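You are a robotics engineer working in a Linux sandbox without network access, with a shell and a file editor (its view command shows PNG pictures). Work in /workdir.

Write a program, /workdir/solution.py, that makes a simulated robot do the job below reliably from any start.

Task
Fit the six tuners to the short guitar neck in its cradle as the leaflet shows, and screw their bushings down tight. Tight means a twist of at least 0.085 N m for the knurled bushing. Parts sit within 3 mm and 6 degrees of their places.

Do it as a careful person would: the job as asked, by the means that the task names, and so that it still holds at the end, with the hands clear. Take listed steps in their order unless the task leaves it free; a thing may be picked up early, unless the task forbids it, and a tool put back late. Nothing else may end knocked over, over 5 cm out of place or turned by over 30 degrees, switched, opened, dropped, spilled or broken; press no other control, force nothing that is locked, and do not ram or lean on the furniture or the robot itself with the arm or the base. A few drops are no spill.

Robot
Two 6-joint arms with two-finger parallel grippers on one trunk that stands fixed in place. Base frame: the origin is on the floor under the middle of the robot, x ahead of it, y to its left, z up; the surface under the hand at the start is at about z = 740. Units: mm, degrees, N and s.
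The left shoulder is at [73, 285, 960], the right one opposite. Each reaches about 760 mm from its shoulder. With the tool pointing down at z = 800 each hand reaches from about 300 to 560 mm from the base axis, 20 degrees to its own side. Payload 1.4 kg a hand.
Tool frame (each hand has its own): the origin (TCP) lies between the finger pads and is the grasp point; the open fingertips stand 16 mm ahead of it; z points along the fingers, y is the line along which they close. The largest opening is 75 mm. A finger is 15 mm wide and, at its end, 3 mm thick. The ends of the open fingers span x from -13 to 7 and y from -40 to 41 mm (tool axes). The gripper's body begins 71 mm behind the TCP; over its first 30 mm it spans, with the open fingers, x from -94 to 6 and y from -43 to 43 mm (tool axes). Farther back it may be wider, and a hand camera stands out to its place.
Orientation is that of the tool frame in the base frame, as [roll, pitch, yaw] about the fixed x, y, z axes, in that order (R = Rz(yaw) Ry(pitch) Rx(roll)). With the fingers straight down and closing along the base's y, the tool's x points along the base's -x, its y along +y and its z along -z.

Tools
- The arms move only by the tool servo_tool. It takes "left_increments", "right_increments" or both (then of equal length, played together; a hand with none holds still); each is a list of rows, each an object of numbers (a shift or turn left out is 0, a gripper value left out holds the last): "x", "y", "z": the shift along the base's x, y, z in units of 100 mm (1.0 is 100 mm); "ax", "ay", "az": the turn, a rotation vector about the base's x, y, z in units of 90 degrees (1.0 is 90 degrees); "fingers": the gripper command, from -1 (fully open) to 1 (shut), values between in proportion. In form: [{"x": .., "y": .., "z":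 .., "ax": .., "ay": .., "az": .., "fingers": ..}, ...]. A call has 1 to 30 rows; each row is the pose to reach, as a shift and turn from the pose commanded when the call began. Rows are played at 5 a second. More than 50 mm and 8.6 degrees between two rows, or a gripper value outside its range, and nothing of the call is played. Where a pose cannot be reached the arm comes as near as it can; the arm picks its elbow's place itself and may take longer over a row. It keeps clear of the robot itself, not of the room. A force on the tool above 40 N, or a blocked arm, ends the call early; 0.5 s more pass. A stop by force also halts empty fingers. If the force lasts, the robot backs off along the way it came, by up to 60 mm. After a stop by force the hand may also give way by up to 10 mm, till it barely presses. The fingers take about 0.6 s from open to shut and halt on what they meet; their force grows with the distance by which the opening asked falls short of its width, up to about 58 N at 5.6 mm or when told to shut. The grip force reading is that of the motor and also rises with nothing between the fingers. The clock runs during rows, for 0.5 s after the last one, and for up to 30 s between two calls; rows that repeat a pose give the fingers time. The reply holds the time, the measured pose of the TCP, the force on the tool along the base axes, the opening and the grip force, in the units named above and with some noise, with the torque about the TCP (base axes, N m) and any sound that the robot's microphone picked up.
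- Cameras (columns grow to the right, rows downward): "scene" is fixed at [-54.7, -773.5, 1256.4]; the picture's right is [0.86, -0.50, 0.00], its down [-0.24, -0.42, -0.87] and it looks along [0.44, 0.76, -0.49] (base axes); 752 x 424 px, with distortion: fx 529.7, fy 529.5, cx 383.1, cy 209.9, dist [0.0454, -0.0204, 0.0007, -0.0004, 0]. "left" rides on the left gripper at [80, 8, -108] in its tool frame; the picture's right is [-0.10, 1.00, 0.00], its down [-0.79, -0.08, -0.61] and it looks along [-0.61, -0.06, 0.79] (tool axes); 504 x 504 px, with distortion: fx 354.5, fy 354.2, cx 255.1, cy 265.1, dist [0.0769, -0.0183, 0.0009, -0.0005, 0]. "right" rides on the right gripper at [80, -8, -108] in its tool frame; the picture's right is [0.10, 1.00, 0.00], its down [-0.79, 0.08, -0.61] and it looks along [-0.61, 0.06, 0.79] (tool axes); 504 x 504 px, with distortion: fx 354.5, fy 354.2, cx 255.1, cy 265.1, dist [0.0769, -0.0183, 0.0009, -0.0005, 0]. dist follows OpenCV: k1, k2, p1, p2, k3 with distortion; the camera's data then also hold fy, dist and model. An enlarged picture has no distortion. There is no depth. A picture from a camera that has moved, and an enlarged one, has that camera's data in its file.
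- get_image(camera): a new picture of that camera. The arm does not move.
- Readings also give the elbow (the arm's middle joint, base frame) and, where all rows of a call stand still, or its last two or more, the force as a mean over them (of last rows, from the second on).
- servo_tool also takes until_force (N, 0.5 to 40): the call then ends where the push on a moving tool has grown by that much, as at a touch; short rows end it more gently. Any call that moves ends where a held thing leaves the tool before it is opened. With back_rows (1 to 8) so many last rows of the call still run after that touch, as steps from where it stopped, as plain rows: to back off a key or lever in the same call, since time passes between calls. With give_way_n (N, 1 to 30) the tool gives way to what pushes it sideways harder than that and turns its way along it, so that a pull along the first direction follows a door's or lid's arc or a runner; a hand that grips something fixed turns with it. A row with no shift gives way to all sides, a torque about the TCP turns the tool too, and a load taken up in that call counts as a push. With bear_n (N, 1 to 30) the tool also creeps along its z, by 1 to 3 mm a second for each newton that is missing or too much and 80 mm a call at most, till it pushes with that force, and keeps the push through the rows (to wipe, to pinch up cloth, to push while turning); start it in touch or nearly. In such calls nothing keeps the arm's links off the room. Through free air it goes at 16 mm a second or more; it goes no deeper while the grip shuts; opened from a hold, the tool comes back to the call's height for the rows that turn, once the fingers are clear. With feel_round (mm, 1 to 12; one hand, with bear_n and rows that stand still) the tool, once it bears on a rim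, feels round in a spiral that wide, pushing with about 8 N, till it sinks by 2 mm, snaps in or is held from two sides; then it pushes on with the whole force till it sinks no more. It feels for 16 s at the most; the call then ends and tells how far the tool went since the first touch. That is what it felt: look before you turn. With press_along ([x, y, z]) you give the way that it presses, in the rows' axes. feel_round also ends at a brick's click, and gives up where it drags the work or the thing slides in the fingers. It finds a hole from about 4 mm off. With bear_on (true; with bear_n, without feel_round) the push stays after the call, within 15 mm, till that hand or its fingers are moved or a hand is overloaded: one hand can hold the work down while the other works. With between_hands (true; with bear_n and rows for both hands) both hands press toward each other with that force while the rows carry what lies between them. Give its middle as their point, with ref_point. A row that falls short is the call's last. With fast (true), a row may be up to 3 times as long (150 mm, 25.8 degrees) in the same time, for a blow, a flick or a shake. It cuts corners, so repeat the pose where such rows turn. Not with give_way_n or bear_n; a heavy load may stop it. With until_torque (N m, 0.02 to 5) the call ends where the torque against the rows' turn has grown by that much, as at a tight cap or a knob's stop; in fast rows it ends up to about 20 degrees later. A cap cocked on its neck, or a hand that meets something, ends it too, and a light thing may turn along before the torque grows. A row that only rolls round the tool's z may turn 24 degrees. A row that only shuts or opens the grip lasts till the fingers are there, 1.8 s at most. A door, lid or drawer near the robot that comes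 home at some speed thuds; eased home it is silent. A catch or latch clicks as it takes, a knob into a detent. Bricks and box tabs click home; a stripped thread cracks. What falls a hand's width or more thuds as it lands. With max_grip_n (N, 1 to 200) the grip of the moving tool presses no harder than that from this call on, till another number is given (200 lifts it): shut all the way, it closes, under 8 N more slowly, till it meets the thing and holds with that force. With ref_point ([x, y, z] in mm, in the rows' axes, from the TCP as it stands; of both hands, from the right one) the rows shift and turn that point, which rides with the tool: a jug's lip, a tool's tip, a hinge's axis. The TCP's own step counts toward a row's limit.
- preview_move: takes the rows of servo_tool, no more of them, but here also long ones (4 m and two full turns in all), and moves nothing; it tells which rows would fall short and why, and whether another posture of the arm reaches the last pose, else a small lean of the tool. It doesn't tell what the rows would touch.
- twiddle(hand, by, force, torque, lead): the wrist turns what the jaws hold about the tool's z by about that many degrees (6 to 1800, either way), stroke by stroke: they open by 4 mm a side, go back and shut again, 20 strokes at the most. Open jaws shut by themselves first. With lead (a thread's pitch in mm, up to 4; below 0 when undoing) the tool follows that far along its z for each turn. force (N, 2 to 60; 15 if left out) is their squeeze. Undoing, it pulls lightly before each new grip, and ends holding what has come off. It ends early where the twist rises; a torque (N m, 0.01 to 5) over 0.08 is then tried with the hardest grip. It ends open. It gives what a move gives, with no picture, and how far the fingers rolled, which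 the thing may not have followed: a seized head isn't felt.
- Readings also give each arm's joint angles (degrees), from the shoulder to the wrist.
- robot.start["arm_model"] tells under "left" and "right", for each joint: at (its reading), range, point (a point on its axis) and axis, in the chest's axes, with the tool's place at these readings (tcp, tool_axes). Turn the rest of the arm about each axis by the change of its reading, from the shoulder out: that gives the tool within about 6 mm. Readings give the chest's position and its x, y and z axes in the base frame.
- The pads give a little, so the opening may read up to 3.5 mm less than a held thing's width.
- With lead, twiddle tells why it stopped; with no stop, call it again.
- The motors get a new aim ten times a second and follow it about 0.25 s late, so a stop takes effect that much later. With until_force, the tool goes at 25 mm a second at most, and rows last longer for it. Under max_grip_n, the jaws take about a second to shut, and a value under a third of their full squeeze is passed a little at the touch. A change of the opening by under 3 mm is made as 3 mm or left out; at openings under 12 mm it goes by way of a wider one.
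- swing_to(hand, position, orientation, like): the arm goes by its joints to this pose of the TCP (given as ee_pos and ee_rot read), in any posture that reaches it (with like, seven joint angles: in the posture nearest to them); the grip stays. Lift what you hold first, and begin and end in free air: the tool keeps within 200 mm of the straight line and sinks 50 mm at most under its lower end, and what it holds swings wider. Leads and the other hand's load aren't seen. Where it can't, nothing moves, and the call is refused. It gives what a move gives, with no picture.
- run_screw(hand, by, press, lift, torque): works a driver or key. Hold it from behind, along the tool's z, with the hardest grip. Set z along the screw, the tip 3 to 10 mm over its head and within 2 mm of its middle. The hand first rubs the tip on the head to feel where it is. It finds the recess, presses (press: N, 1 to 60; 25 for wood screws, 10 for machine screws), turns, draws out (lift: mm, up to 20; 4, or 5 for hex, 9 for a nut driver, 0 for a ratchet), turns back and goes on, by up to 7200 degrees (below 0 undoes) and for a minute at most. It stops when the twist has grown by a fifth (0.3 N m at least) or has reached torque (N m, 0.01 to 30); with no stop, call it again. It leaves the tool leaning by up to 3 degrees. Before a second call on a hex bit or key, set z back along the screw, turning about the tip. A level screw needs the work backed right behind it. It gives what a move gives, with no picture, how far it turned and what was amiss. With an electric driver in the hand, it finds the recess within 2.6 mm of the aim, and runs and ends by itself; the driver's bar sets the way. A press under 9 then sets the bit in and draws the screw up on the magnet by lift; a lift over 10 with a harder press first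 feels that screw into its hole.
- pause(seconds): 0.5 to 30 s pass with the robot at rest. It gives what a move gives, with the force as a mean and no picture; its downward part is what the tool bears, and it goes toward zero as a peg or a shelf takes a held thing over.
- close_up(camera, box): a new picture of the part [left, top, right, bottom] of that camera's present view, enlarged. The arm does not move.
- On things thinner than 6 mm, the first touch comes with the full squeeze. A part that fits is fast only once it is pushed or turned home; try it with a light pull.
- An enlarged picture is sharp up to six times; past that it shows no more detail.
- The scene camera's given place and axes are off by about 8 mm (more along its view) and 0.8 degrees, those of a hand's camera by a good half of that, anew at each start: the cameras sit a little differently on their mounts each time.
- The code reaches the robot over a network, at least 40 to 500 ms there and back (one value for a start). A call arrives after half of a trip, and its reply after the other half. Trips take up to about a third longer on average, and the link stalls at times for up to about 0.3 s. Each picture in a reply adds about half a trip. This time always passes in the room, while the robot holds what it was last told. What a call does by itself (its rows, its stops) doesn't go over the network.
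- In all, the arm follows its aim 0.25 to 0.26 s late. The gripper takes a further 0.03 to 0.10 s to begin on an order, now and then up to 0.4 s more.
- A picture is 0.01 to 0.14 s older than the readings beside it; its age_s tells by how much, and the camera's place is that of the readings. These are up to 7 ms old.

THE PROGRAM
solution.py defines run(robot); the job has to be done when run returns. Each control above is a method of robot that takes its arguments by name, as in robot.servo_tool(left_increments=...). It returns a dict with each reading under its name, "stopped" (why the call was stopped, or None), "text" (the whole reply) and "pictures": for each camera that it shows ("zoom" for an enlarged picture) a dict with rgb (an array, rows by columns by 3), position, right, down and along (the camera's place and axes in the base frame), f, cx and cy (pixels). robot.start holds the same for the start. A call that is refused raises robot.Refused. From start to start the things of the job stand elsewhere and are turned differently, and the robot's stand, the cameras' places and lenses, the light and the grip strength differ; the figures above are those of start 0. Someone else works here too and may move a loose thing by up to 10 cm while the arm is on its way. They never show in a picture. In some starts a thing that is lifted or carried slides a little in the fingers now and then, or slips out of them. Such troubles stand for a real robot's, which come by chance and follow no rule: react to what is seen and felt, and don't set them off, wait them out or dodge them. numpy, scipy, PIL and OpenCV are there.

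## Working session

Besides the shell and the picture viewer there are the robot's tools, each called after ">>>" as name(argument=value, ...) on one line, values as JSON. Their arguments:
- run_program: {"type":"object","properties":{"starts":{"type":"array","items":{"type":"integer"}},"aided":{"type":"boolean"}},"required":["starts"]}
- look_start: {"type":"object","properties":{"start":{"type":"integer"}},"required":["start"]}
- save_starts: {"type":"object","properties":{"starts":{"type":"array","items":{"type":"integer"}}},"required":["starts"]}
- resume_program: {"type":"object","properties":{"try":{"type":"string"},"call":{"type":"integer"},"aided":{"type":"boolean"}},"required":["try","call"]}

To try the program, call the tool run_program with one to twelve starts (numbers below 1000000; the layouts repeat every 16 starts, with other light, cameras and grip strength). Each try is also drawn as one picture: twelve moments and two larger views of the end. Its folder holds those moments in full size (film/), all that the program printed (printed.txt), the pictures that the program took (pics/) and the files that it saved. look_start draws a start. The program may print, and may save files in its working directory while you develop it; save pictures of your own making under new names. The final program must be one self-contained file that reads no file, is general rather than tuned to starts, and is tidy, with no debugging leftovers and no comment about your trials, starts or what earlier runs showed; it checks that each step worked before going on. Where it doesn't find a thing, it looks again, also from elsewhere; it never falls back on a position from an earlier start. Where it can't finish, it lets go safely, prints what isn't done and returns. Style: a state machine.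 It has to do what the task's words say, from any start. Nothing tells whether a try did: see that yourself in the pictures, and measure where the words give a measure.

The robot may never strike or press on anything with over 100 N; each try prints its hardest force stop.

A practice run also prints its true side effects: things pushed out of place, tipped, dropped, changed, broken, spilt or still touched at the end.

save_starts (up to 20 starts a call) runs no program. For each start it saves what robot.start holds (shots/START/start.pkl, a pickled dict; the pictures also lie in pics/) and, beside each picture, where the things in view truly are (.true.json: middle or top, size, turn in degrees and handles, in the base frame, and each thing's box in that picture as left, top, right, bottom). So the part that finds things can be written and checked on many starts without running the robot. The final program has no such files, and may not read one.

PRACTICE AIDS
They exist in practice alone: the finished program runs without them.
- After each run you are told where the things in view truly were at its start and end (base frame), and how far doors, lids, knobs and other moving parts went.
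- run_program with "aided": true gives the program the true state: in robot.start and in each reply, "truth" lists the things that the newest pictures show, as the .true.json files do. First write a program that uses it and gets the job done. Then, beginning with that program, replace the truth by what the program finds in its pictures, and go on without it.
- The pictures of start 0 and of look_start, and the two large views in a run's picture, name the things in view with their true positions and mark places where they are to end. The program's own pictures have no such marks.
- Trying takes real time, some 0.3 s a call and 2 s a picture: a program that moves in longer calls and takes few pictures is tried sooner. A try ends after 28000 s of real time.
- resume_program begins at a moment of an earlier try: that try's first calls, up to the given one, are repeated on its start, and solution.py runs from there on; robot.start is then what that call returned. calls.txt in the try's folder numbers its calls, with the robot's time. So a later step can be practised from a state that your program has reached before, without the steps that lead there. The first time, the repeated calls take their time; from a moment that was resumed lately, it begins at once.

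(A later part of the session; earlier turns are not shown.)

```bash
cd /workdir; cat src/4_models.py src/4b_kinds.py src/5_motion.py
```

```text
# ---------------------------------------------------------------- the hand and the things of the job

TIP = 14.2


def finger_parts(width):
    """The tips, roots and feet of both fingers, as solids with eight corners."""
    sections = [np.c_[box(low, high), np.full(4, z)] + [0, width / 2, 0] for low, high, z in (
        ((-6.8, 0), (5.2, 2.8), TIP), ((-32.6, 1), (5.1, 7.9), -13), ((-72, 5.3), (4.5, 24.1), -50),
        ((-94, 4), (5, 30), -52), ((-94, 4), (5, 30), -64))]
    return [np.vstack(sections[k:k + 2]) * [1, side, 1] for k in (0, 1, 3) for side in (-1, 1)]


PALM = box((-94, -45, -110), (6, 45, -60))
WRIST = box((-76, -32, -200), (-12, 32, -110))
CAMERA = apply(pose([89, 0, -120], about(Y, -38)), box((-12, -21, -12), (12, 21, 12)))
CAMERA_ROD = box((-12, -13, -124), (80, 13, -109))


@lru_cache(maxsize=None)
def gripper(width):
    return Shape(list(zip(finger_parts(width) + [PALM], [-BRIGHT] * 4 + [None] * 3)))


def skin(corners, spacing):
    """Points all over a solid with eight corners."""
    points = corners.reshape(2, 2, 2, 3)
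    for _ in range(3):
        count = int(length(points[1] - points[0]).max() / spacing) + 2
        points = np.moveaxis(np.linspace(points[0], points[1], count), 0, 2)
    outer = np.ones(points.shape[:3], bool)
    outer[1:-1, 1:-1, 1:-1] = False
    return points[outer]


@lru_cache(maxsize=None)
def hand_skin(*widths):
    """Points on the hand, with its fingers at each of the given openings."""
    fingers = [skin(part, spacing) for width in widths for part, spacing in zip(finger_parts(width), (4, 4, 9, 9, 13, 13))]
    return np.vstack(fingers + [skin(part, 13) for part in (PALM, CAMERA, CAMERA_ROD)] + [skin(WRIST, 32)])


# A tuner: origin under its post, x toward its button.
BUTTON = np.array([31.5, 0, 6.8])
POST_TOP = 40.2
POST = Shape([(lathe((2.95, 28), (2.95, 39), (2.1, POST_TOP)), ANY)], spacing=0.7)
TUNER = Shape([
    (slab(rounded((-8.8, -8.8), (12.8, 8.8), 3.5), (0.7, 0), (0, 0.7), (0, 11.7), (0.7, 12.4)), ANY),
    (lathe((4.7, 12.4), (4.7, 17.9), (2.95, 19.4)), ANY),
    (lathe((2.95, 19.4), (2.95, 39), (2.1, POST_TOP)), ANY),
    (lathe((2, 12.8), (2, 25), sides=12)[:, [2, 0, 1]] + [0, 0, BUTTON[2]], ANY),
    (slab([(x, side * y) for x, y in ((23.9, 4), (27.3, 7.6), (32, 9.35), (37.2, 8), (38.7, 3.9)) for side in (-1, 1)],
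          (0.8, 4.4), (0, 5.6), (0, 8), (0.8, 9.2)), BLUE)], matte=False)

# A bushing: origin at the foot of its stem.
STEM, BUSHING_TOP = 5.0, 12.0
HEAD = np.array([0, 0, 8.5])
BUSHING = Shape([(lathe((7, STEM), (6.8, BUSHING_TOP)), ANY), (lathe((4.1, 0), (4.1, STEM)), ANY)], 0.7,
                rim(BUSHING_TOP * Z, 3.2, 1, ANY) + rim(0 * Z, 3.2, -1, ANY), matte=False)

# The cradle: origin on top of its block, y toward the saddle. The posts stand at PLACES.
PLACES = [np.array([x, y, 0.0]) for x in (24, -24) for y in (42, 0, -42)]
POCKET_DEPTH = 6.0
BLOCK_TOP = TABLE + 30.6
BLOCK_SOLIDS = [box((-14.43, -61.8, -18.2), (14.43, 61.8, 0)), box((-40.85, -61.8, -18.2), (40.85, 61.8, -POCKET_DEPTH))]
BLOCK_SOLIDS += [box((-40.85, a, -18.2), (40.85, b, 0))
                 for a, b in ((-61.8, -51.55), (-32.45, -9.55), (9.55, 32.45), (51.55, 61.8))]
BLOCK_SOLIDS += [box((side * 37.5, -61.8, -18.2), (side * 40.85, 61.8, -3.95)) for side in (-1, 1)]
CRADLE = Shape([(solid, COLD) for solid in BLOCK_SOLIDS]
               + [(box((-45, -69, -30.6), (45, 521, -18.2)), None), (box((-45, 465, -18.2), (45, 521, 20)), None)], 2.5)

# The neck: origin on top of its headstock between the middle holes, y toward the heel.
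HEAD_THICKNESS = 13.1
NECK_MIDDLE = 217.0
NECK_SEAT = pose([0, 0, 19.1])
HEAD_OUTLINE = [(12, -80.6), (32, -73.6), (37.4, -64), (37.4, 55.5), (34, 65.5), (25, 73.5), (-25, 73.5),
                (-34, 65.5), (-37.4, 55.5), (-37.4, -56), (-35, -66), (-14, -77.4)]
FRETBOARD = [(-21.5, 83), (21.5, 83), (27, 515), (-27, 515)]
NECK = Shape([(slab(HEAD_OUTLINE, (0, 0), (0, -HEAD_THICKNESS)), WARM),
              (box((-22, 60, -HEAD_THICKNESS), (22, 83, 0)), None), (box((-22, 81, 0), (22, 85.5, 13.3)), None),
              (slab(FRETBOARD, (15, -HEAD_THICKNESS), (2, -2), (0, 5)), None),
              (slab(FRETBOARD, (0, 5), (0, 11)), -BLUE)],
             3, [mark for place in PLACES for mark in rim(place, 5.1, 1, BRIGHT)])

FRETS = Shape([(box((-18, y - 1, 11), (18, y + 1, 12)), BRIGHT) for y in 689.3 - 600 / 2 ** (np.arange(1, 21) / 12)], 4)
POST_OUT = POST_TOP - POCKET_DEPTH - NECK_SEAT[2, 3]


@lru_cache(maxsize=None)
def mounted(height):
    """A bushing on its post, with its head at a height over the headstock: origin in the mouth of the hole."""
    solids = [solid + (height - STEM) * Z for solid in BUSHING.solids]
    post = lathe((2.95, 0), (2.95, POST_OUT - 1.2), (2.1, POST_OUT))
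    return Shape([(solid, ANY) for solid in (*solids, post)], 0.7, rim(solids[0][-1] * Z, 3.2, 1, ANY), matte=False)


# The room that the hand takes which carries the neck.
NECK_HAND = Shape([(lathe((200, 0), (200, 500)) + NECK_MIDDLE * Y, None)])

# The board on which the parts came: origin on its top, the pegs toward y.
BOARD_THICKNESS = 9.0
PEGS = Shape([(lathe((2.5, 0), (2.5, 8), sides=12) + [x, 36, 0], ANY) for x in range(-100, 101, 40)])
BOARD = Shape([(box((-125, -60, -BOARD_THICKNESS), (125, 60, 0)), WARM)] + [(peg, None) for peg in PEGS.solids], 4)

# The leaflet on its stand: origin at the middle of its front foot, x toward its back.
LEAFLET = Shape([(slab([(0, 0), (193, 0), (96, 265)], (0, -210), (0, 210))[:, [0, 2, 1]], BRIGHT)], 6, berth=8)

# The robot's own trunk.
TRUNK = Shape([(box((-90, -437, 811), (161, 437, 853)), None)]
              + [(lathe((60, 811), (60, 1100), sides=8) + base * [1, 1, 0], None) for base in ARM_BASE.values()])


# Room to keep out of: all that is not surveyed yet, and other people's work to both sides of the cradle.
UNSEEN = Shape([(box((100, -800, 0), (950, 800, 800)), None), (box((560, -800, 0), (950, 800, 1010)), None)])
UNSURVEYED = Shape([(box((-300, -900, -50), (700, 900, 30)), None), (box((220, -900, -50), (700, 900, 240)), None)])
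NEIGHBOURS = Shape([(box(low, high), None) for low, high in (
    ((-180, -900, -50), (700, -425, -12)), ((-180, -900, -50), (700, -500, 30)),
    ((220, -900, -50), (700, -510, 240)), ((-180, 640, -50), (700, 900, 30)))])
WORK_AREA = np.array([(-178, -470), (450, 600)])


def disc(radius):
    return cv2.getStructuringElement(cv2.MORPH_ELLIPSE, (2 * radius + 1, 2 * radius + 1))


class Relief:
    """How high things stand over each square millimetre of the table."""

    CORNER, SIZE = np.array([-120, -800]), np.array([1100, 1600])

    def __init__(self, things):
        height = np.full(self.SIZE, TABLE, np.float32)
        for thing in things:
            berth = thing.shape.berth
            for corners, planes in zip(thing.shape.solids, thing.shape.planes):
                cells = self.cells(apply(thing.pose, corners))
                low, high = np.clip([cells.min(0) - berth, cells.max(0) + berth + 1], 0, self.SIZE)
                a, b, c, d = (planes @ inv(thing.pose)).T[..., None, None]
                x, y = np.ogrid[low[0]:high[0], low[1]:high[1]]
                z = -(a * (x + self.CORNER[0]) + b * (y + self.CORNER[1]) + d - berth) / np.where(np.abs(c) < 1e-5, 1e-5, c)
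                upper = c[:, 0, 0] > -1e-5
                top = np.where(z[upper].min(0) >= z[~upper].max(0), z[upper].min(0), TABLE)
                height[x, y] = np.maximum(height[x, y], top)
        self.maps = {0: height}

    def widened(self, margin):
        if margin not in self.maps:
            self.maps[margin] = cv2.dilate(self.maps[0], disc(margin) if margin < 10 else np.ones((2 * margin + 1,) * 2))
        return self.maps[margin]

    def cells(self, points):
        return np.clip(np.rint(points[..., :2] - self.CORNER), 0, self.SIZE - 1).astype(int)

    def under(self, points, margin=0):
        cells = self.cells(points)
        return self.widened(margin)[cells[..., 0], cells[..., 1]]

    def hides(self, point, eyes, margin):
        """For each eye, whether something stands between it and a point."""
        sight = point + unit(eyes - point)[:, None] * np.arange(15, 200, 5)[:, None]
        ground = self.under(sight, margin)
        low = (sight[..., 2] < ground) & (ground > self.under(point, margin) + 5)
        return low.any(1) | TRUNK.hides(eyes, point, margin)

    def room(self, poses, points, margin=0):
        """For each pose, how far the points that ride with it stay above everything."""
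        rooms = [np.zeros(0)]
        for first in range(0, len(poses), 200):
            placed = apply(poses[first:first + 200], points)
            rooms.append((placed[..., 2] - self.under(placed, margin)).min(-1))
        return np.concatenate(rooms)


# A family of grasps: tool poses in the part's frame, their costs and which of them serve to fit the part,
# the width that the jaws read on it and the opening with which they come and go.
Grip = namedtuple("Grip", "tools costs fitting width opening")

# A kind of part: the point by which it is spotted, the edge support that proves it, the ways in which it may lie,
# its grips, the turns that leave it the same to the fingers, and (rest, tilt, cost) for laying it down.
Kind = namedtuple("Kind", "name shape anchor proof rests grips likenesses laydowns")


def grip(centre, width, opening, yaws, leans, rolls=(0,), depths=(0,), asides=(0,), cost=0, fitting=()):
    """Grasps whose fingertips reach past the centre by a depth, and lie aside of it along their own width."""
    yaw, lean, roll, depth, aside = combinations(yaws, leans, rolls, depths, asides)
    tools = pose(centre, hand(yaw, lean, roll)) @ pose(np.c_[aside, 0 * aside, depth - TIP])
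    costs = cost + (max(depths) - depth) / 2 + 4 * np.abs(aside) / max(*asides, 1) + np.abs(roll) / 5
    return Grip(tools, costs, np.isin(lean, fitting), width, opening)


def rests(*tips, yaws=range(0, 360, 10)):
    return np.vstack([about(Z, yaws) @ turn(tip) for tip in tips])


TUNERS = Kind(
    "tuner", TUNER, BUTTON, 0.58, [rests(0 * X), rests(90 * X, -90 * X), rests(-90 * Y, 135 * Y)],
    [grip((2, 0, 9), 17, 28, (0, 180), range(-180, 180, 5), depths=(0.5, 2), fitting=range(-25, 26)),
     grip((0, 0, 28), 5, 18, range(0, 360, 30), range(-45, 61, 5), depths=(4,), cost=1.5)],
    (np.eye(3)[None], np.zeros(1)), [(0, 0, 0), (0, 20, 4), (0, 40, 8)])
BUSHINGS = Kind(
    "bushing", BUSHING, HEAD, 0.75, [rests(0 * X, 180 * X, yaws=[0]), rests(90 * X, 59 * X, yaws=range(0, 360, 15))],
    [grip(HEAD, 13, 25, (0,), range(-180, 180, 5), depths=(1.5, 3.5), asides=(-3, 0, 3), fitting=range(-25, 11))],
    (rests(*np.outer((0, 10, -10, 20, -20), X), yaws=range(0, 360, 15)), np.repeat((0, 3, 3, 6, 6), 24)),
    [(0, 0, 0), (0, 8, 2), (0, -8, 2), (90, 0, 0), (90, 15, 1), (-90, 0, 0), (-90, -15, 1)])
NECK_GRIP = grip((0, NECK_MIDDLE + 10, -3), 47, 66, (-90, 90), (-10, 0, 10), range(-35, 36, 5), depths=(-4, 0, 5),
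                 asides=(-25, 0, 25))
# ---------------------------------------------------------------- moving and looking

ROW = np.array([47.0, 8.3])
CLUTTER = TABLE + 45
SIGHT = unit(np.array([0, -0.3, 1]))
WRIST_BALL = 44 * unit(grid(1, 1, (X, Y, Z)))


def strides(steps):
    """The sizes of shifts and turns."""
    return np.stack([length(steps[..., :3]), length(steps[..., 3:])], -1)


def between(side, waypoints, stride):
    """Joint angles from the first waypoint through the others, in steps no longer than the stride.

    The steps get shorter as the elbow straightens, where the arm is slow to settle and feels its own friction most."""
    path = []
    for a, b in zip(waypoints, waypoints[1:]):
        fine = np.linspace(a, b, 17)
        tools = forward(side, fine)
        effort = np.c_[strides(gap(tools[:-1], tools[1:])) / stride, np.abs(np.diff(700 / np.maximum(fine[:, 2], 15)))]
        done = np.r_[0, np.cumsum(effort.max(1) + 1e-9)]
        shares = np.interp(np.linspace(0, done[-1], int(done[-1]) + 2)[1:], done, np.linspace(0, 1, 17))
        path.extend(a + np.outer(shares, b - a))


class Arm(ArmModel):
    """An arm's controls, in terms of where its tool really is."""

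    def __init__(self, side, robot):
        super().__init__(side, robot.start)
        self.robot = robot
        self.lens = robot.start["pictures"][side]
        self.aim, self.lag = self.q.copy(), FRICTION_LAG.copy()
        self.goal = self.tool()
        self.load = np.zeros((0, 3))

    def call(self, control, **arguments):
        reply = getattr(self.robot, control)(**arguments)
        self.note(reply)
        return reply

    def play(self, aims, opening=None, **options):
        """Sends joint aims as rows; tells whether the arm got through them without reaching a torque asked for."""
        aims = np.clip(aims, JOINT_LOW - [0, 0, 5, 0, 0, 0] + 0.3, JOINT_HIGH - 0.3)
        aims = between(self.side, [self.aim, *aims], ROW * (2.9 if options.get("fast") else 1))
        for first in range(0, len(aims), 30):
            chunk = aims[first:first + 30]
            steps = gap(forward(self.side, self.aim), forward(self.side, chunk)) / np.repeat([100, 90], 3)
            fingers = {} if opening is None else {"fingers": 1 - 2 * opening / OPEN}
            rows = [dict(zip(("x", "y", "z", "ax", "ay", "az"), step), **fingers) for step in steps.tolist()]
            reply = self.call("servo_tool", **{self.side + "_increments": rows}, **options)
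            if reply["stopped"] or "out of reach" in reply["text"]:
                self.aim, self.goal = self.q.copy(), self.tool()
                if "until_torque" in options and reply["stopped"]:
                    return False
                raise Trouble(f"the {self.side} arm was stopped: {reply['stopped'] or 'out of reach'}")
            self.aim = chunk[-1]
        return True

    def follow(self, path, hold=1, free=True, **options):
        """Runs through joint angles, leading each joint by what its friction holds it back."""
        heading, aims = np.zeros(6), []
        for a, b in zip([self.q, *path], path):
            heading = np.clip(heading + (b - a) / 0.4, -1, 1)
            aims.append(b + (self.lag + BACKLASH) * heading)
        if not self.play(aims + aims[-1:] * hold, **options):
            return False
        self.goal = self.tool_at(path[-1])
        if free:
            surprise = np.clip(self.aim - self.q - self.lag * heading, -1.5, 1.5)
            self.lag = np.clip(self.lag + 0.1 * surprise * heading, 0.5 * FRICTION_LAG, 2 * FRICTION_LAG)
            self.aim = self.aim - 0.3 * surprise
        return True

    def straight(self, start, end, stride):
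        step = gap(start, end)
        count = int((strides(step) / (stride, 5)).max()) + 1
        poses = nudged(start, np.outer(np.arange(1, count + 1) / count, step))
        if self.margin(poses).min() < -4:
            raise Trouble(f"a place is out of the {self.side} arm's reach")
        return self.joints(poses)

    def line(self, T, stride=20, **options):
        self.follow(self.straight(self.tool_at(self.q), T, stride), **options)

    def creep(self, T, gain=0.6, stride=3, hold=1, **options):
        """Goes on from the last goal to T, making up for a share of what that goal was missed by."""
        lead = self.aim - self.joints(nudged(self.goal, gain * gap(self.goal, self.tool())))
        aims = list(self.straight(self.goal, T, stride) + lead)
        self.goal = T
        self.play(aims + aims[-1:] * hold, **options)

    def grip(self, opening, **options):
        self.play([self.aim] * 2, opening, **options)

    def body(self, *openings):
        return np.vstack([hand_skin(*[round(width) for width in openings or [self.width]]), self.load])

    def room(self, relief, tools, body, margin):
        """For each tool pose, how far hand and wrist stay above everything."""
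        origins, axes, _ = chain(self.side, inverse(self.side, tools))
        joints = np.stack([origins[:, 3], origins[:, 4], origins[:, 4] - 65 * axes[:, 4]], 1)[:, :, None] + WRIST_BALL
        wrist = (joints[..., 2] - relief.under(joints, margin)).min((1, 2))
        apart = length(tools[:, :2, 3] - ARM_BASE[self.side][:2] * [1, -1]) - 240
        return np.min([relief.room(tools, body, margin), wrist, apart, self.leeway(tools, body) - margin], axis=0)

    def leeway(self, tools, body):
        """How far the hand stays from the trunk, really and by the readings that the robot's own guard goes by."""
        leeway, near = np.full(len(tools), np.inf), tools[:, 0, 3] < 360
        if near.any():
            points = apply(np.stack([tools[near], forward(self.side, self.joints(tools[near]))]), body)
            depth, close = np.full(points.shape[:-1], -60.0), points[..., 0] < 220
            depth[close] = TRUNK.depth(points[close])
            leeway[near] = -depth.max((0, 2)) - 4
        return leeway

    def roomy(self, relief, tools, body):
        """For each tool pose, whether the arm may pass through it at speed, when it strays from its path."""
        return np.minimum(self.room(relief, tools, body[::5], 25), apply(tools, body[::5])[..., 2].min(1) - CLUTTER) > 15

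    def exits(self, tool, relief, body):
        """Ways from a tool pose to where it is roomy, as joint angles: straight, but for joints at their limits."""
        start, outward = self.joints(tool), (tool[:3, 3] - ARM_BASE[self.side]) * [1, 1, 0]
        limits = np.minimum(JOINT_LOW + 2, start), np.maximum(JOINT_HIGH - 2, start)
        rise, share = combinations([0, 20, 45, 80, 120, 170, 230], [0, 0.15, 0.4, 1])
        for shift in np.outer(rise, Z) + np.outer(share, unit(outward) * (350 - length(outward))):
            steps = np.linspace(0, 1, int(np.ceil(length(shift) / 25)) + 1)
            way = np.clip(self.joints(shifted(tool, np.outer(steps, shift))), *limits)
            if self.roomy(relief, self.tool_at(way[-1:]), body)[0] and np.abs(np.diff(way, axis=0)).max(initial=0) < 15:
                room = self.room(relief, self.tool_at(way), body[::2], 5)
                if room.min() >= min(room[0], 10):
                    yield way

    def travel(self, T, relief, opening=None):
        """Goes to T: slowly out of close quarters and into them, and quickly in between."""
        openings = self.width, opening or self.width
        exits = [list(self.exits(end, relief, self.body(width))) for end, width in zip((self.tool_at(self.q), T), openings)]
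        for out, back in sorted(product(*exits), key=lambda ways: len(ways[0]) + len(ways[1])):
            corners = out[-1], back[-1]
            if self.roomy(relief, self.tool_at(between(self.side, corners, (20, 6))), self.body(*openings)).all():
                if len(out) > 1:
                    self.follow(out[1:], hold=0)
                path = [*between(self.side, corners, (60, 13)), back[-1], *back[::-1]]
                self.follow(path, 5 if path[-1][2] < 45 else 1 + (len(back) > 1), opening=opening, fast=True)
                return
        raise Trouble(f"there is no clear way for the {self.side} arm")

    def take_charge(self):
        """Makes the commanded pose a known one."""
        T = forward(self.side, self.q)
        self.call("swing_to", hand=self.side, position=T[:3, 3].tolist(),
                  orientation=Rotation.from_matrix(T[:3, :3]).as_euler("xyz", degrees=True).tolist())
        self.aim = inverse(self.side, T)

    def eyes(self, tools):
        return apply(tools, self.mount()[:3, 3])

    def viewpoints(self, point, rotations, distances):
        """Tool poses from which the camera sees a point just clear of the fingertips."""
        spots = apply(self.mount(), np.outer(distances, SIGHT))
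        return pose(point - np.einsum("nij,nj->ni", rotations, spots), rotations)

    def vantage(self, point, distance, relief, unlike=()):
        """The cost and tool pose of the best view of a point, from other directions than the given eyes."""
        yaw, lean, stretch = combinations(range(-180, 180, 15), range(-30, 46, 15), (0.8, 1, 1.25, 1.55))
        tools = self.viewpoints(point, hand(yaw, lean), distance * stretch)
        eyes = self.eyes(tools)
        cost = ((angle(eyes - point, Z) - 15) / 20) ** 2 + 12 * np.log(stretch) ** 2 + self.journey(tools)
        for eye in unlike:
            cost += np.maximum(45 - angle(eyes - point, eye - point), 0) / 5
        cost[(self.margin(tools) < 3) | relief.hides(point, eyes, 10)] = np.inf
        best = np.argsort(cost)[:150]
        cost = np.where(self.room(relief, tools[best], self.body(OPEN), 10) > 15, cost[best], np.inf)
        return cost.min(), tools[best[cost.argmin()]]

    def journey(self, tools):
        """Roughly how long it takes to get to each tool pose, in units of two seconds."""
        q = self.joints(tools)
        straightening = np.abs(70 / np.maximum(q[..., 2], 15) - 70 / self.q[2])
        return np.maximum(np.abs((q - self.q) / [90, 90, 90, 120, 120, 160]).max(-1), straightening)

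    def look(self, point=None, size=None):
        """A picture of everything in view, or an enlarged one of the given size round a point."""
        side = self.lens["rgb"].shape[1]
        middle, half = np.full(2, side / 2), side / 2
        if point is not None:
            c = apply(inv(self.tool() @ self.mount()), point)
            flat = c[:2] / c[2]
            half = np.clip(self.lens["f"] * size / c[2] / 2, side / 12, side / 2)
            middle = self.lens["f"] * flat * (1 + self.lens["dist"][0] * flat @ flat) + [self.lens["cx"], self.lens["cy"]]
        corner, width = np.clip(np.rint(middle - half), 0, side - round(2 * half)), round(2 * half)
        reply = self.robot.close_up(camera=self.side, box=[int(v) for v in (*corner, *(corner + width))])
        picture = reply["pictures"]["zoom"]
        self.note_pose(camera_pose(picture) @ inv(self.given_mount))
        return View(picture, self)


# ---------------------------------------------------------------- calibration

Sighting = namedtuple("Sighting", "arm q slack seen weight of_cradle")


def sighting(view, found, of_cradle):
    """Where a view shows the cradle or the hand's own fingers, as seen from its camera."""
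    floor = np.repeat([0.25, 0.06] if of_cradle else [0.1, 0.1], 3)
    spread = inv(found.certainty + 1e-4 * np.eye(6)) + np.diag(floor ** 2)
    return Sighting(view.arm, view.q, view.slack, inv(view.camera) @ found.pose, np.linalg.cholesky(inv(spread)).T, of_cradle)


def calibrate(sightings, cradle):
    """Sets the arms' errors and the cradle's place so that the sightings agree; gives each one's misfit."""
    arms = list(dict.fromkeys(s.arm for s in sightings))
    groups = [[np.array(column) for column in list(zip(*[s for s in sightings if s.arm is arm]))[1:]] for arm in arms]
    start = cradle.pose

    def misfits(x):
        cradle.pose, misses = nudged(start, np.r_[x[:2], 0, 0, 0, x[2]]), []
        for arm, errors, (q, slack, seen, weight, of_cradle) in zip(arms, x[3:].reshape(len(arms), -1), groups):
            arm.errors = errors * ERROR_SPREAD
            tools = arm.tool_at(q, slack)
            miss = gap(tools @ arm.mount() @ seen, np.where(of_cradle[:, None, None], cradle.pose, tools))
            misses.append(np.einsum("nij,nj->ni", weight, miss))
        at_home = [gap(arm.tool_at(HOME), forward(arm.side, HOME)) * [0.5, 0.5, 0.2, 0, 0, 0] for arm in arms]
        return np.vstack(misses + at_home)

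    x = np.concatenate([np.zeros(3), *[arm.errors / ERROR_SPREAD for arm in arms]])
    prior = np.diag(np.arange(len(x)) >= 3)
    for tolerance in (1e3, 8, 4):
        miss = misfits(x)
        slopes = np.array([(misfits(x + step) - miss).ravel() / 1e-3 for step in 1e-3 * np.eye(len(x))])
        trusted = slopes * np.repeat(1 / (1 + (length(miss) / tolerance) ** 2), 6)
        x = x - np.linalg.solve(trusted @ slopes.T + prior, trusted @ miss.ravel() + prior @ x)
    return length(misfits(x))[:len(sightings)]


def calibration_tour(arm, point, relief, count):
    """Tool poses that look at a point with joint angles as unlike as can be, the plainest one first."""
    yaw, lean, roll, distance = combinations(range(-150, 151, 15), (-25, -10, 5, 20, 35), (-25, 0, 25), (170, 220, 300))
    tools = arm.viewpoints(point, hand(yaw, lean, roll), distance)
    eyes = arm.eyes(tools)
    slant = angle(eyes - point, Z)
    tools = tools[(arm.margin(tools) > 10) & (arm.joints(tools)[:, 2] > 48) & (slant > 15) & (slant < 55) & (eyes[:, 0] > 150)]
    tools = tools[arm.room(relief, tools, arm.body(OPEN), 10) > 25]
    q = arm.joints(tools)
    traits = q / [15, 15, 20, 25, 20, 60]
    tour = [np.argmin(np.abs(q[:, 4:]).sum(1) + length(tools[:, :3, 3] - point - 200 * Z))]
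    while len(tour) < count:
        tour.append(length(traits[:, None] - traits[tour]).min(1).argmax())
    for k in range(1, count):
        tour[k:] = sorted(tour[k:], key=lambda i: length(traits[i] - traits[tour[k - 1]]))
    return tools[tour]
```

```bash
cd /workdir; cat src/6_finding.py src/7_scene.py
```

```text
# ---------------------------------------------------------------- finding things

CELL = 4
CHART = np.stack(np.meshgrid(np.arange(100, 900, CELL), np.arange(-700, 700, CELL), indexing="ij"), -1)


def warmth(view):
    """How much warmer than grey each pixel is, with the camera's own colour cast taken out."""
    tint = [np.log((rgb[..., 0] + 8.0) / (rgb[..., 2] + 8.0)) for rgb in (view.rgb, view.arm.lens["rgb"])]
    return tint[0] - np.percentile(tint[1], 40)


def blue(view):
    return warmth(view) < -0.22


def wooden(view):
    return warmth(view) > 0.25


def rosewood(view):
    red, green, blue_ = np.moveaxis(np.log(cv2.blur(view.rgb, (3, 3)) + 8.0), -1, 0)
    return red + blue_ - 2 * green > 0.1


def pale(view):
    return (view.image[..., 2] > 1.1 * np.median(view.image[..., 2][view.open()])) & (warmth(view) < 0.35)


def chart(views, z, feature):
    """A level plane from above: 1 where the views show the feature, -1 where they don't, 0 where unseen."""
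    total, count = np.zeros((2, *CHART.shape[:2]), np.float32)
    for view in views:
        pixels = view.project(np.dstack([CHART, np.full(CHART.shape[:2], z)])).astype(np.float32)
        layers = np.dstack([np.ones(view.rgb.shape[:2]), feature(view)]) * view.open()[..., None]
        seen, found = np.moveaxis(cv2.remap(np.float32(layers), pixels, None, cv2.INTER_LINEAR), -1, 0)
        total, count = total + 2 * found - seen, count + seen
    return total / np.maximum(count, 1)


def match(views, z, patches, yaws=range(0, 360, 3)):
    """The level pose at which patches, given as (feature, weight, low corner, high corner), suit the views best."""
    reach = int(max(length(box(low, high)).max() for _, _, low, high in patches) / CELL) + 1
    charts = {feature: chart(views, z, feature) for feature, *_ in patches}
    best = (-np.inf, None)
    for yaw in yaws:
        score = 0
        for feature, plane in charts.items():
            kernel = np.zeros((2 * reach + 1, 2 * reach + 1), np.float32)
            for _, weight, low, high in [patch for patch in patches if patch[0] is feature]:
                corners = box(low, high)[[0, 1, 3, 2]] @ about(Z, yaw)[:2, :2].T / CELL + reach
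                cv2.fillConvexPoly(kernel, np.int32(16 * corners[:, ::-1]), weight, shift=4)
            score = score + cv2.filter2D(plane, -1, kernel, borderType=cv2.BORDER_CONSTANT)
        if score.max() > best[0]:
            best = score.max(), pose([*CHART.reshape(-1, 2)[score.argmax()], z], about(Z, yaw))
    return best[1]


CRADLE_PATCHES = [(blue, -1, (-56, -76), (56, 76)), (blue, 2, (-41, -62), (41, 62))]


def find_cradle(view, spread):
    """Finds the cradle by its block; it reaches from there toward the robot's left."""
    rough = match([view], BLOCK_TOP - 4, CRADLE_PATCHES, range(-90, 90, 3))
    rough = search(CRADLE, spin(raised(rough, 4), range(-6, 7, 2)), [view], grid(12, 1.5), 1.5)[0]
    return fit(CRADLE, rough, [view], spread, (6, 4, 3, 2, 1.5, 1, 1, 0.5, 0.5))


NECK_PATCHES = [(rosewood, -0.5, (-45, 0), (45, 530)), (rosewood, 1, (-22, 84), (22, 512)),
                (wooden, -1, (-50, -92), (50, 60)), (wooden, 1, (-36, -76), (36, 70))]
BOARD_PATCHES = [(wooden, -1, (-145, -80), (145, 80)), (wooden, 1, (-125, -60), (125, 60))]
LEAFLET_PATCHES = [(pale, -1, (-30, -240), (20, 240)), (pale, 1, (0, -210), (30, 210))]
LEVEL = (10, 10, 0.2, 0.05, 0.05, 3)


def find_large(shape, patches, z, views):
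    """Finds the neck, the board or the leaflet."""
    rough = search(shape, spin(match(views, z, patches), np.arange(-2, 2.1, 0.5)), views, grid(10, 2), 2.5)[0]
    return fit(shape, rough, views, LEVEL, (6, 4, 4, 3, 3, 2))


def spots(view, least):
    """Pixels at which something small differs from all that lies round it, the palest first."""
    scale = max(view.scale(view.at_height(view.centre, TABLE)), 0.7)
    image = cv2.resize(view.image, None, fx=1 / scale, fy=1 / scale, interpolation=cv2.INTER_AREA)
    free = cv2.resize(np.float32(view.open(1.5)), image.shape[1::-1])
    rows, columns = free.shape
    padded = np.pad(image, ((21, 21), (21, 21), (0, 0)), constant_values=99)
    ring = [padded[i:i + rows, j:j + columns] for i, j in np.int32(lathe((20, 0), sides=32)[:, :2] + 21.5)]
    novelty = np.partition([length(image - other) for other in ring], 1, axis=0)[1]
    strength = cv2.GaussianBlur(np.minimum(novelty, 3) * free, (0, 0), 4)
    peaks = np.argwhere((strength > least) & (strength == cv2.dilate(strength, np.ones((13, 13)))))
    peaks = sorted(peaks, key=lambda peak: -(strength * image[..., 2])[tuple(peak)])
    return [(peak[::-1] + 0.5) * scale - 0.5 for peak in peaks]


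TILTS = np.array([about(about(Z, yaw) @ X, lean) for lean in (11, 22) for yaw in range(0, 360, 30)])


def anchored(kind, points, rotations):
    return pose(points, rotations) @ pose(-kind.anchor)


def resting(kind, rotations, level):
    """Heights of the anchor, where the part lies on a level with the given rotations."""
    return level + ((kind.anchor - kind.shape.corners) @ rotations[:, 2].T).max(0)


def best_fit(shape, poses, view, reach, spread=(4, 4, 4, 5, 5, 5), tries=3):
    """The best fit that starts from one of the poses, shifted across the view."""
    starts = search(shape, poses, [view], grid(reach, 1, view.camera[:3, :2].T), 0.9)[:tries]
    return max([fit(shape, T, [view], spread, (2, 1.5, 1, 0.7, 0.5)) for T in starts], key=lambda found: found.support)


def identify(kind, view, pixel, level):
    """The pose in which a part of this kind best explains the spot at a pixel."""
    fits = []
    for rotations in kind.rests:
        points = np.array([view.at_height(pixel, z) for z in resting(kind, rotations, level)])
        fits.append(best_fit(kind.shape, anchored(kind, points, rotations), view, 7))
        T = fits[0].pose
        if len(fits) == 1 and 0.3 < fits[0].support < kind.proof + 0.1:
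            fits.append(best_fit(kind.shape, anchored(kind, apply(T, kind.anchor), TILTS @ T[:3, :3]), view, 4))
        if fits[-1].support > kind.proof + 0.1:
            break
    return max(fits, key=lambda found: found.support)


def sight_cradle(arm, cradle, first):
    """What a new picture of the block tells for calibration."""
    if first:
        view = arm.look()
        found = find_cradle(view, (15, 15, 15, 6, 6, 6))
    else:
        view = arm.look(cradle.position, 190)
        rough = search(CRADLE, [cradle.pose], [view], grid(21, 1.5), 1.5)[0]
        found = fit(CRADLE, rough, [view], (10, 10, 10, 4, 4, 4), (4, 3, 2, 1, 1, 0.5, 0.5))
    return [sighting(view, found, True)] if found.support > 0.4 else []


def sight_fingers(arm):
    view = arm.look(arm.tool()[:3, 3], max(arm.width + 40, 70))
    view.screens, shape = [], gripper(arm.width)
    rough = search(shape, [view.tool], [view], grid(9, 0.75, view.camera[:3, :2].T), 0.75)[0]
    found = fit(shape, rough, [view], (6, 6, 6, 1, 1, 1), (3, 2, 1, 1, 0.5, 0.5))
    return [sighting(view, found, False)] if found.support > 0.3 else []
# ---------------------------------------------------------------- what is where

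ON_TABLE = (3, 3, 0.3, 0.05, 0.05, 0.3)


def flat_on(T, z):
    return pose([*T[:2, 3], z], about(Z, bearing(T[:3, 0])))


class Part(Thing):
    """A tuner or a bushing; place is its index in PLACES once it is fitted."""

    def __init__(self, kind, T):
        super().__init__(kind.shape, T)
        self.kind, self.place, self.mishaps = kind, None, 0
        self.turned, self.tight = 0, False

    @property
    def anchor(self):
        return apply(self.pose, self.kind.anchor)

    @property
    def middle(self):
        return apply(self.pose, (self.shape.corners.min(0) + self.shape.corners.max(0)) / 2)


class Scene:
    """What the cameras have shown so far."""

    def __init__(self):
        self.trunk, self.bounds = Thing(TRUNK, np.eye(4)), Thing(UNSEEN, np.eye(4))
        self.cradle = self.neck = self.board = self.leaflet = None
        self.parts, self.dismissed = [], []
        self.seen = np.zeros(CHART.shape[:2], bool)

    def things(self, *but):
        known = [self.trunk, self.cradle, self.neck, self.board, self.leaflet, *self.parts]
        return [thing for thing in known if thing is not None and thing not in but]

    def forget(self, thing):
        self.parts = [part for part in self.parts if part is not thing]
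        if thing is self.neck:
            self.neck = None

    def relief(self, *but):
        return Relief([self.bounds, *self.things(self.trunk, *but)])

    def loose(self, kind=None):
        return [part for part in self.parts if part.place is None and kind in (None, part.kind)]

    def fitted(self, kind):
        return {part.place: part for part in self.parts if part.place is not None and part.kind is kind}

    def missing(self, kind):
        return len(PLACES) - len(self.loose(kind)) - len(self.fitted(kind))

    def pocket(self, place):
        """The pose of a tuner in its pocket."""
        return self.cradle.pose @ pose(PLACES[place] - POCKET_DEPTH * Z, about(Z, bearing(PLACES[place] * X)))

    def neck_error(self):
        """The shift and turn by which the neck lies off its seat."""
        return gap(NECK_SEAT, inv(self.cradle.pose) @ self.neck.pose)

    def onto(self, view, *subjects):
        """The view of the subjects, past everything else."""
        return view.past(self.things(self.board, *subjects))

    def level(self, view, pixel):
        """The height of what a part lies on that shows at a pixel."""
        levels = np.arange(BLOCK_TOP + 40, TABLE - 0.1, -0.2)
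        points = view.at_height(np.tile(pixel, (len(levels), 1)), levels[:, None] + 7)
        ground = Relief(self.things(self.trunk, self.leaflet, *self.parts)).under(points[:, None] + grid(4, 4)).min(1)
        return levels[np.argmax(ground >= levels - 0.1)]

    def track(self, thing, view, spread, reach=0, least=0.35):
        """Follows a thing to where the view shows it; tells whether it does."""
        view = self.onto(view, thing)
        found = (best_fit(thing.shape, [thing.pose], view, reach, spread) if reach
                 else fit(thing.shape, thing.pose, [view], spread, (4, 3, 2, 1, 0.7, 0.5)))
        if found.support > least:
            thing.pose = found.pose
        return found.support > least

    def in_sight(self, thing, view):
        """How many of a thing's edge samples lie in plain view."""
        return len(self.onto(view, thing).edges(thing.shape, thing.pose)[0])

    def examine(self, arm, point, level):
        """Enlarges a spot, and notes the part that it turns out to be."""
        view = self.onto(arm.look(point, 100))
        for kind in (BUSHINGS, TUNERS):
            found = identify(kind, view, view.project(point), level)
            if found.support > kind.proof and view.shows(apply(found.pose, kind.shape.corners)).mean() > 0.6:
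                part = Part(kind, found.pose)
                self.parts = [other for other in self.parts if length(other.anchor - part.anchor) > 11] + [part]
                return
        self.dismissed.append(point)

    def take_stock(self, arm, keen=False):
        """Brings the loose parts up to date with what the arm's camera shows; if keen, also on cradle and neck."""
        view = arm.look()
        for part in self.loose():
            if self.onto(view, part).shows(part.middle + grid(14, 7), 0).mean() > 0.9 or self.in_sight(part, view) > 100:
                if not self.track(part, view, (4, 4, 2, 0.3, 0.3, 2), 13, part.kind.proof - 0.15):
                    self.forget(part)
        for pixel in spots(self.onto(view, self.cradle, self.neck) if keen else self.onto(view), 1.3 if keen else 1.5):
            level = self.level(view, pixel)
            point = view.at_height(pixel, level + 7)
            doubts = sum(length(point - other) < 9 for other in self.dismissed)
            plain = self.onto(view, self.cradle, self.neck).shows(point + grid(4, 4), 2).all()
            if plain and doubts < 2 and self.within(point) and length(point - view.eye) < 450:
                self.examine(arm, point, level)
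        shown = chart([view.past(self.things(self.board, *self.parts))], TABLE + 7, lambda _: np.ones(view.size)) > 0.9
        near = length(CHART - view.eye[:2]) < 1.1 * (view.eye[2] - TABLE)
        self.seen |= near & (cv2.erode(np.uint8(shown), disc(2)) > 0)
        return view

    def within(self, points):
        local = (points[..., :2] - self.cradle.position[:2]) @ self.cradle.pose[:2, :2]
        return ((local > WORK_AREA[0]) & (local < WORK_AREA[1])).all(-1)

    def unseen(self, focus):
        """The middle of the patch that is most worth looking at near a focus, or None if all is seen."""
        ground = (self.relief().under(CHART, 10) < TABLE + 20) & (CHART[..., 0] > 150)
        share = cv2.GaussianBlur(np.float32(ground & self.within(CHART) & ~self.seen), (0, 0), 40 / CELL)
        worth = np.where((share > 0.2) & ground & ~self.seen, share * np.exp(-length(CHART - focus[:2]) / 130), 0)
        if worth.max() > 0:
            point = CHART.reshape(-1, 2)[worth.argmax()]
            self.seen |= length(CHART - point) < 40
            return np.r_[point, TABLE]

    def sight(self, part, arm):
        """Measures a loose part from close by; tells whether it is there."""
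        view = self.onto(arm.look(part.middle, 1.2 * np.ptp(part.shape.corners, axis=0).max() + 30), part)
        pixel = view.project(part.anchor)
        fits = [best_fit(part.shape, [part.pose], view, 5)]
        if fits[0].support < part.kind.proof + 0.1:
            fits.append(identify(part.kind, view, pixel, self.level(view, pixel)))
        found = max(fits, key=lambda found: found.support)
        if found.support > part.kind.proof - 0.1:
            part.pose = found.pose
        return found.support > part.kind.proof - 0.1

    # ---- the large things

    def find_large_things(self, views):
        views = [view.past([self.trunk, self.cradle]) for view in views]
        if self.neck is None:
            fits = [find_large(NECK, NECK_PATCHES, z, views) for z in (TABLE + HEAD_THICKNESS, BLOCK_TOP + NECK_SEAT[2, 3])]
            found = max(fits, key=lambda found: found.support)
            askew = fit(NECK, found.pose, views, (9, 9, 9, 2, 5, 2), (9, 6, 4, 3, 2))
            found = askew if askew.support > found.support + 0.12 else found
            self.neck = Thing(NECK, found.pose) if found.support > 0.45 else None
        if self.board is None:
            found = find_large(BOARD, BOARD_PATCHES, TABLE + BOARD_THICKNESS, views)
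            T = max(spin(found.pose, (0, 180)), key=lambda T: support(PEGS, T, views, grid(2, 0.5), 0.7).max())
            self.board = Thing(BOARD, T) if found.support > 0.45 else None
        if self.leaflet is None:
            found = find_large(LEAFLET, LEAFLET_PATCHES, TABLE, views)
            if found.support > 0.4:
                self.leaflet, self.bounds = Thing(LEAFLET, found.pose), Thing(NEIGHBOURS, self.cradle.pose)

    def track_large_things(self, view):
        """Follows the board and the loose neck; tells whether they are still there, and forgets them if not."""
        if self.board and self.in_sight(self.board, view) > 40 and not self.track(self.board, view, ON_TABLE, least=0.3):
            self.board = None
            return False
        if not self.neck_over_block() and self.in_sight(self.neck, view) > 40 and not self.track(self.neck, view, ON_TABLE):
            self.neck = None
        return self.neck is not None

    def track_fretboard(self, view):
        """Follows the lying neck by its sides; tells whether these and its frets are about where they were."""
        if not self.track(self.neck, view, (6, 2, 1, 0.1, 0.3, 0.5)):
            return False
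        along = [self.neck.pose[:3, 1]]
        shifts = grid(112, 8, along)
        scores = np.array([support(FRETS, T, [view], grid(4, 0.5, along), 0.6).max() for T in shifted(self.neck.pose, shifts)])
        return scores[length(shifts) < 36].max() > scores.max() - 0.2

    def track_neck(self, view):
        """Follows the neck while it is carried, and may have turned in the fingers."""
        if self.track(self.neck, view, (4, 4, 4, 1.5, 3, 1.5), least=0.6):
            return True
        middle = pose([0, NECK_MIDDLE, 0])
        tips = pose(rotation=turn(grid((8, 10), (2, 5), (X, Y))))
        view = self.onto(view, self.neck)
        rough = search(NECK, self.neck.pose @ middle @ tips @ inv(middle), [view], grid(16, 2), 2)[:3]
        found = max([fit(NECK, T, [view], (6, 6, 6, 2, 4, 2), (5, 4, 3, 2, 1, 0.7, 0.5)) for T in rough],
                    key=lambda found: found.support)
        if found.support > 0.45:
            self.neck.pose = found.pose
        return found.support > 0.45

    def local(self, thing, view):
        """The move that takes the cradle or the neck from where it is noted to where this view shows it."""
        views = [self.onto(view, thing)]
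        starts = thing.pose, search(thing.shape, [thing.pose], views, grid(6, 1), 0.7)[0]
        found = max([fit(thing.shape, T, views, (3, 3, 1, 0.3, 0.3, 0.5), (2, 1, 0.7, 0.5), thing.pose) for T in starts],
                    key=lambda found: found.support)
        if found.support < 0.2:
            raise Trouble("the cradle or the neck is not where it was")
        return found.pose @ inv(thing.pose)

    def neck_over_block(self):
        return self.neck is not None and length(self.neck_error()[:2]) < 70

    def neck_is_seated(self):
        """Whether the neck lies level, at the height at which it rests on the tuners and in the saddle."""
        _, _, height, pitch, roll, _ = np.abs(self.neck_error())
        return height < 2 and pitch < 0.6 and roll < 1.8

    def track_cradle(self, view):
        """Follows the cradle, or the neck where that lies on it; tells whether the view shows it."""
        if self.neck.position[2] > BLOCK_TOP:
            if not self.track_neck(view):
                return False
            if self.fitted(BUSHINGS) or self.neck_is_seated():
                self.neck.pose = flat_on(self.neck.pose, BLOCK_TOP + NECK_SEAT[2, 3])
                self.track(self.neck, view, ON_TABLE)
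            T = self.neck.pose @ inv(NECK_SEAT) if self.neck_is_seated() else self.cradle.pose
        else:
            view, spread = self.onto(view, self.cradle), (10, 10, 1, 0.3, 0.3, 3)
            fits = fit(CRADLE, self.cradle.pose, [view], spread, (3, 2, 1, 0.7, 0.5)), find_cradle(view, spread)
            found = max(fits, key=lambda found: found.support)
            if found.support < 0.33:
                return False
            T = found.pose
        if (strides(gap(self.cradle.pose, T)) > (2.5, 1)).any():
            self.cradle.pose = flat_on(T, BLOCK_TOP)
        return True

    # ---- fitted parts

    def goals(self, kind, place):
        """The poses at which a held part is let go into its place."""
        if kind is TUNERS:
            return raised(self.pocket(place), 4)[None]
        return spin(self.neck.pose @ pose(PLACES[place] + 7 * Z), range(0, 360, 15))

    def post_top(self, place, view):
        tuner = self.fitted(TUNERS)[place]
        move = self.local(self.neck, view)
        T = move @ self.neck.pose @ pose(PLACES[place] - (NECK_SEAT[2, 3] + POCKET_DEPTH) * Z)
        found = fit(POST, T, [self.onto(view, tuner)], (0.5, 0.5, 0.05, 0.01, 0.01, 0.01), (1, 0.7, 0.5, 0.4))
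        return apply(found.pose if found.support > 0.4 else T, POST_TOP * Z)

    def check_tuner(self, part, view):
        """Tells whether a tuner sits in its pocket; if not, it counts as loose or as lost."""
        move = self.local(self.neck if self.neck_over_block() else self.cradle, view)
        pocket = self.pocket(part.place)
        part.pose = move @ pocket
        seen = self.track(part, view, (2, 2, 1, 3, 3, 3), 3, 0.4)
        error = gap(move @ pocket, part.pose)
        part.pose = inv(move) @ part.pose
        if seen and length(error[:3]) < 1.8 and length(error[3:]) < 6.5:
            return True
        part.place = None
        if not seen:
            self.forget(part)
        return False

    def check_bushing(self, part, view):
        """How high a bushing's head stands over the headstock; None if it isn't on its post, and then it counts as lost."""
        hole, fits = self.neck.pose @ pose(PLACES[part.place]), {}
        views = [self.onto(view, part, self.fitted(TUNERS).get(part.place))]
        for height in (1, 3, 5, 7):
            rough = search(mounted(height), [hole], views, grid(4, 0.5))[0]
            fits[height] = fit(mounted(height), rough, views, (2, 2, 0.2, 1, 1, 0.01), (0.7, 0.5, 0.4))
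        height = max(fits, key=lambda height: fits[height].support)
        if fits[height].support < 0.68:
            self.forget(part)
            return None
        part.pose = raised(fits[height].pose, height - STEM)
        return height
```

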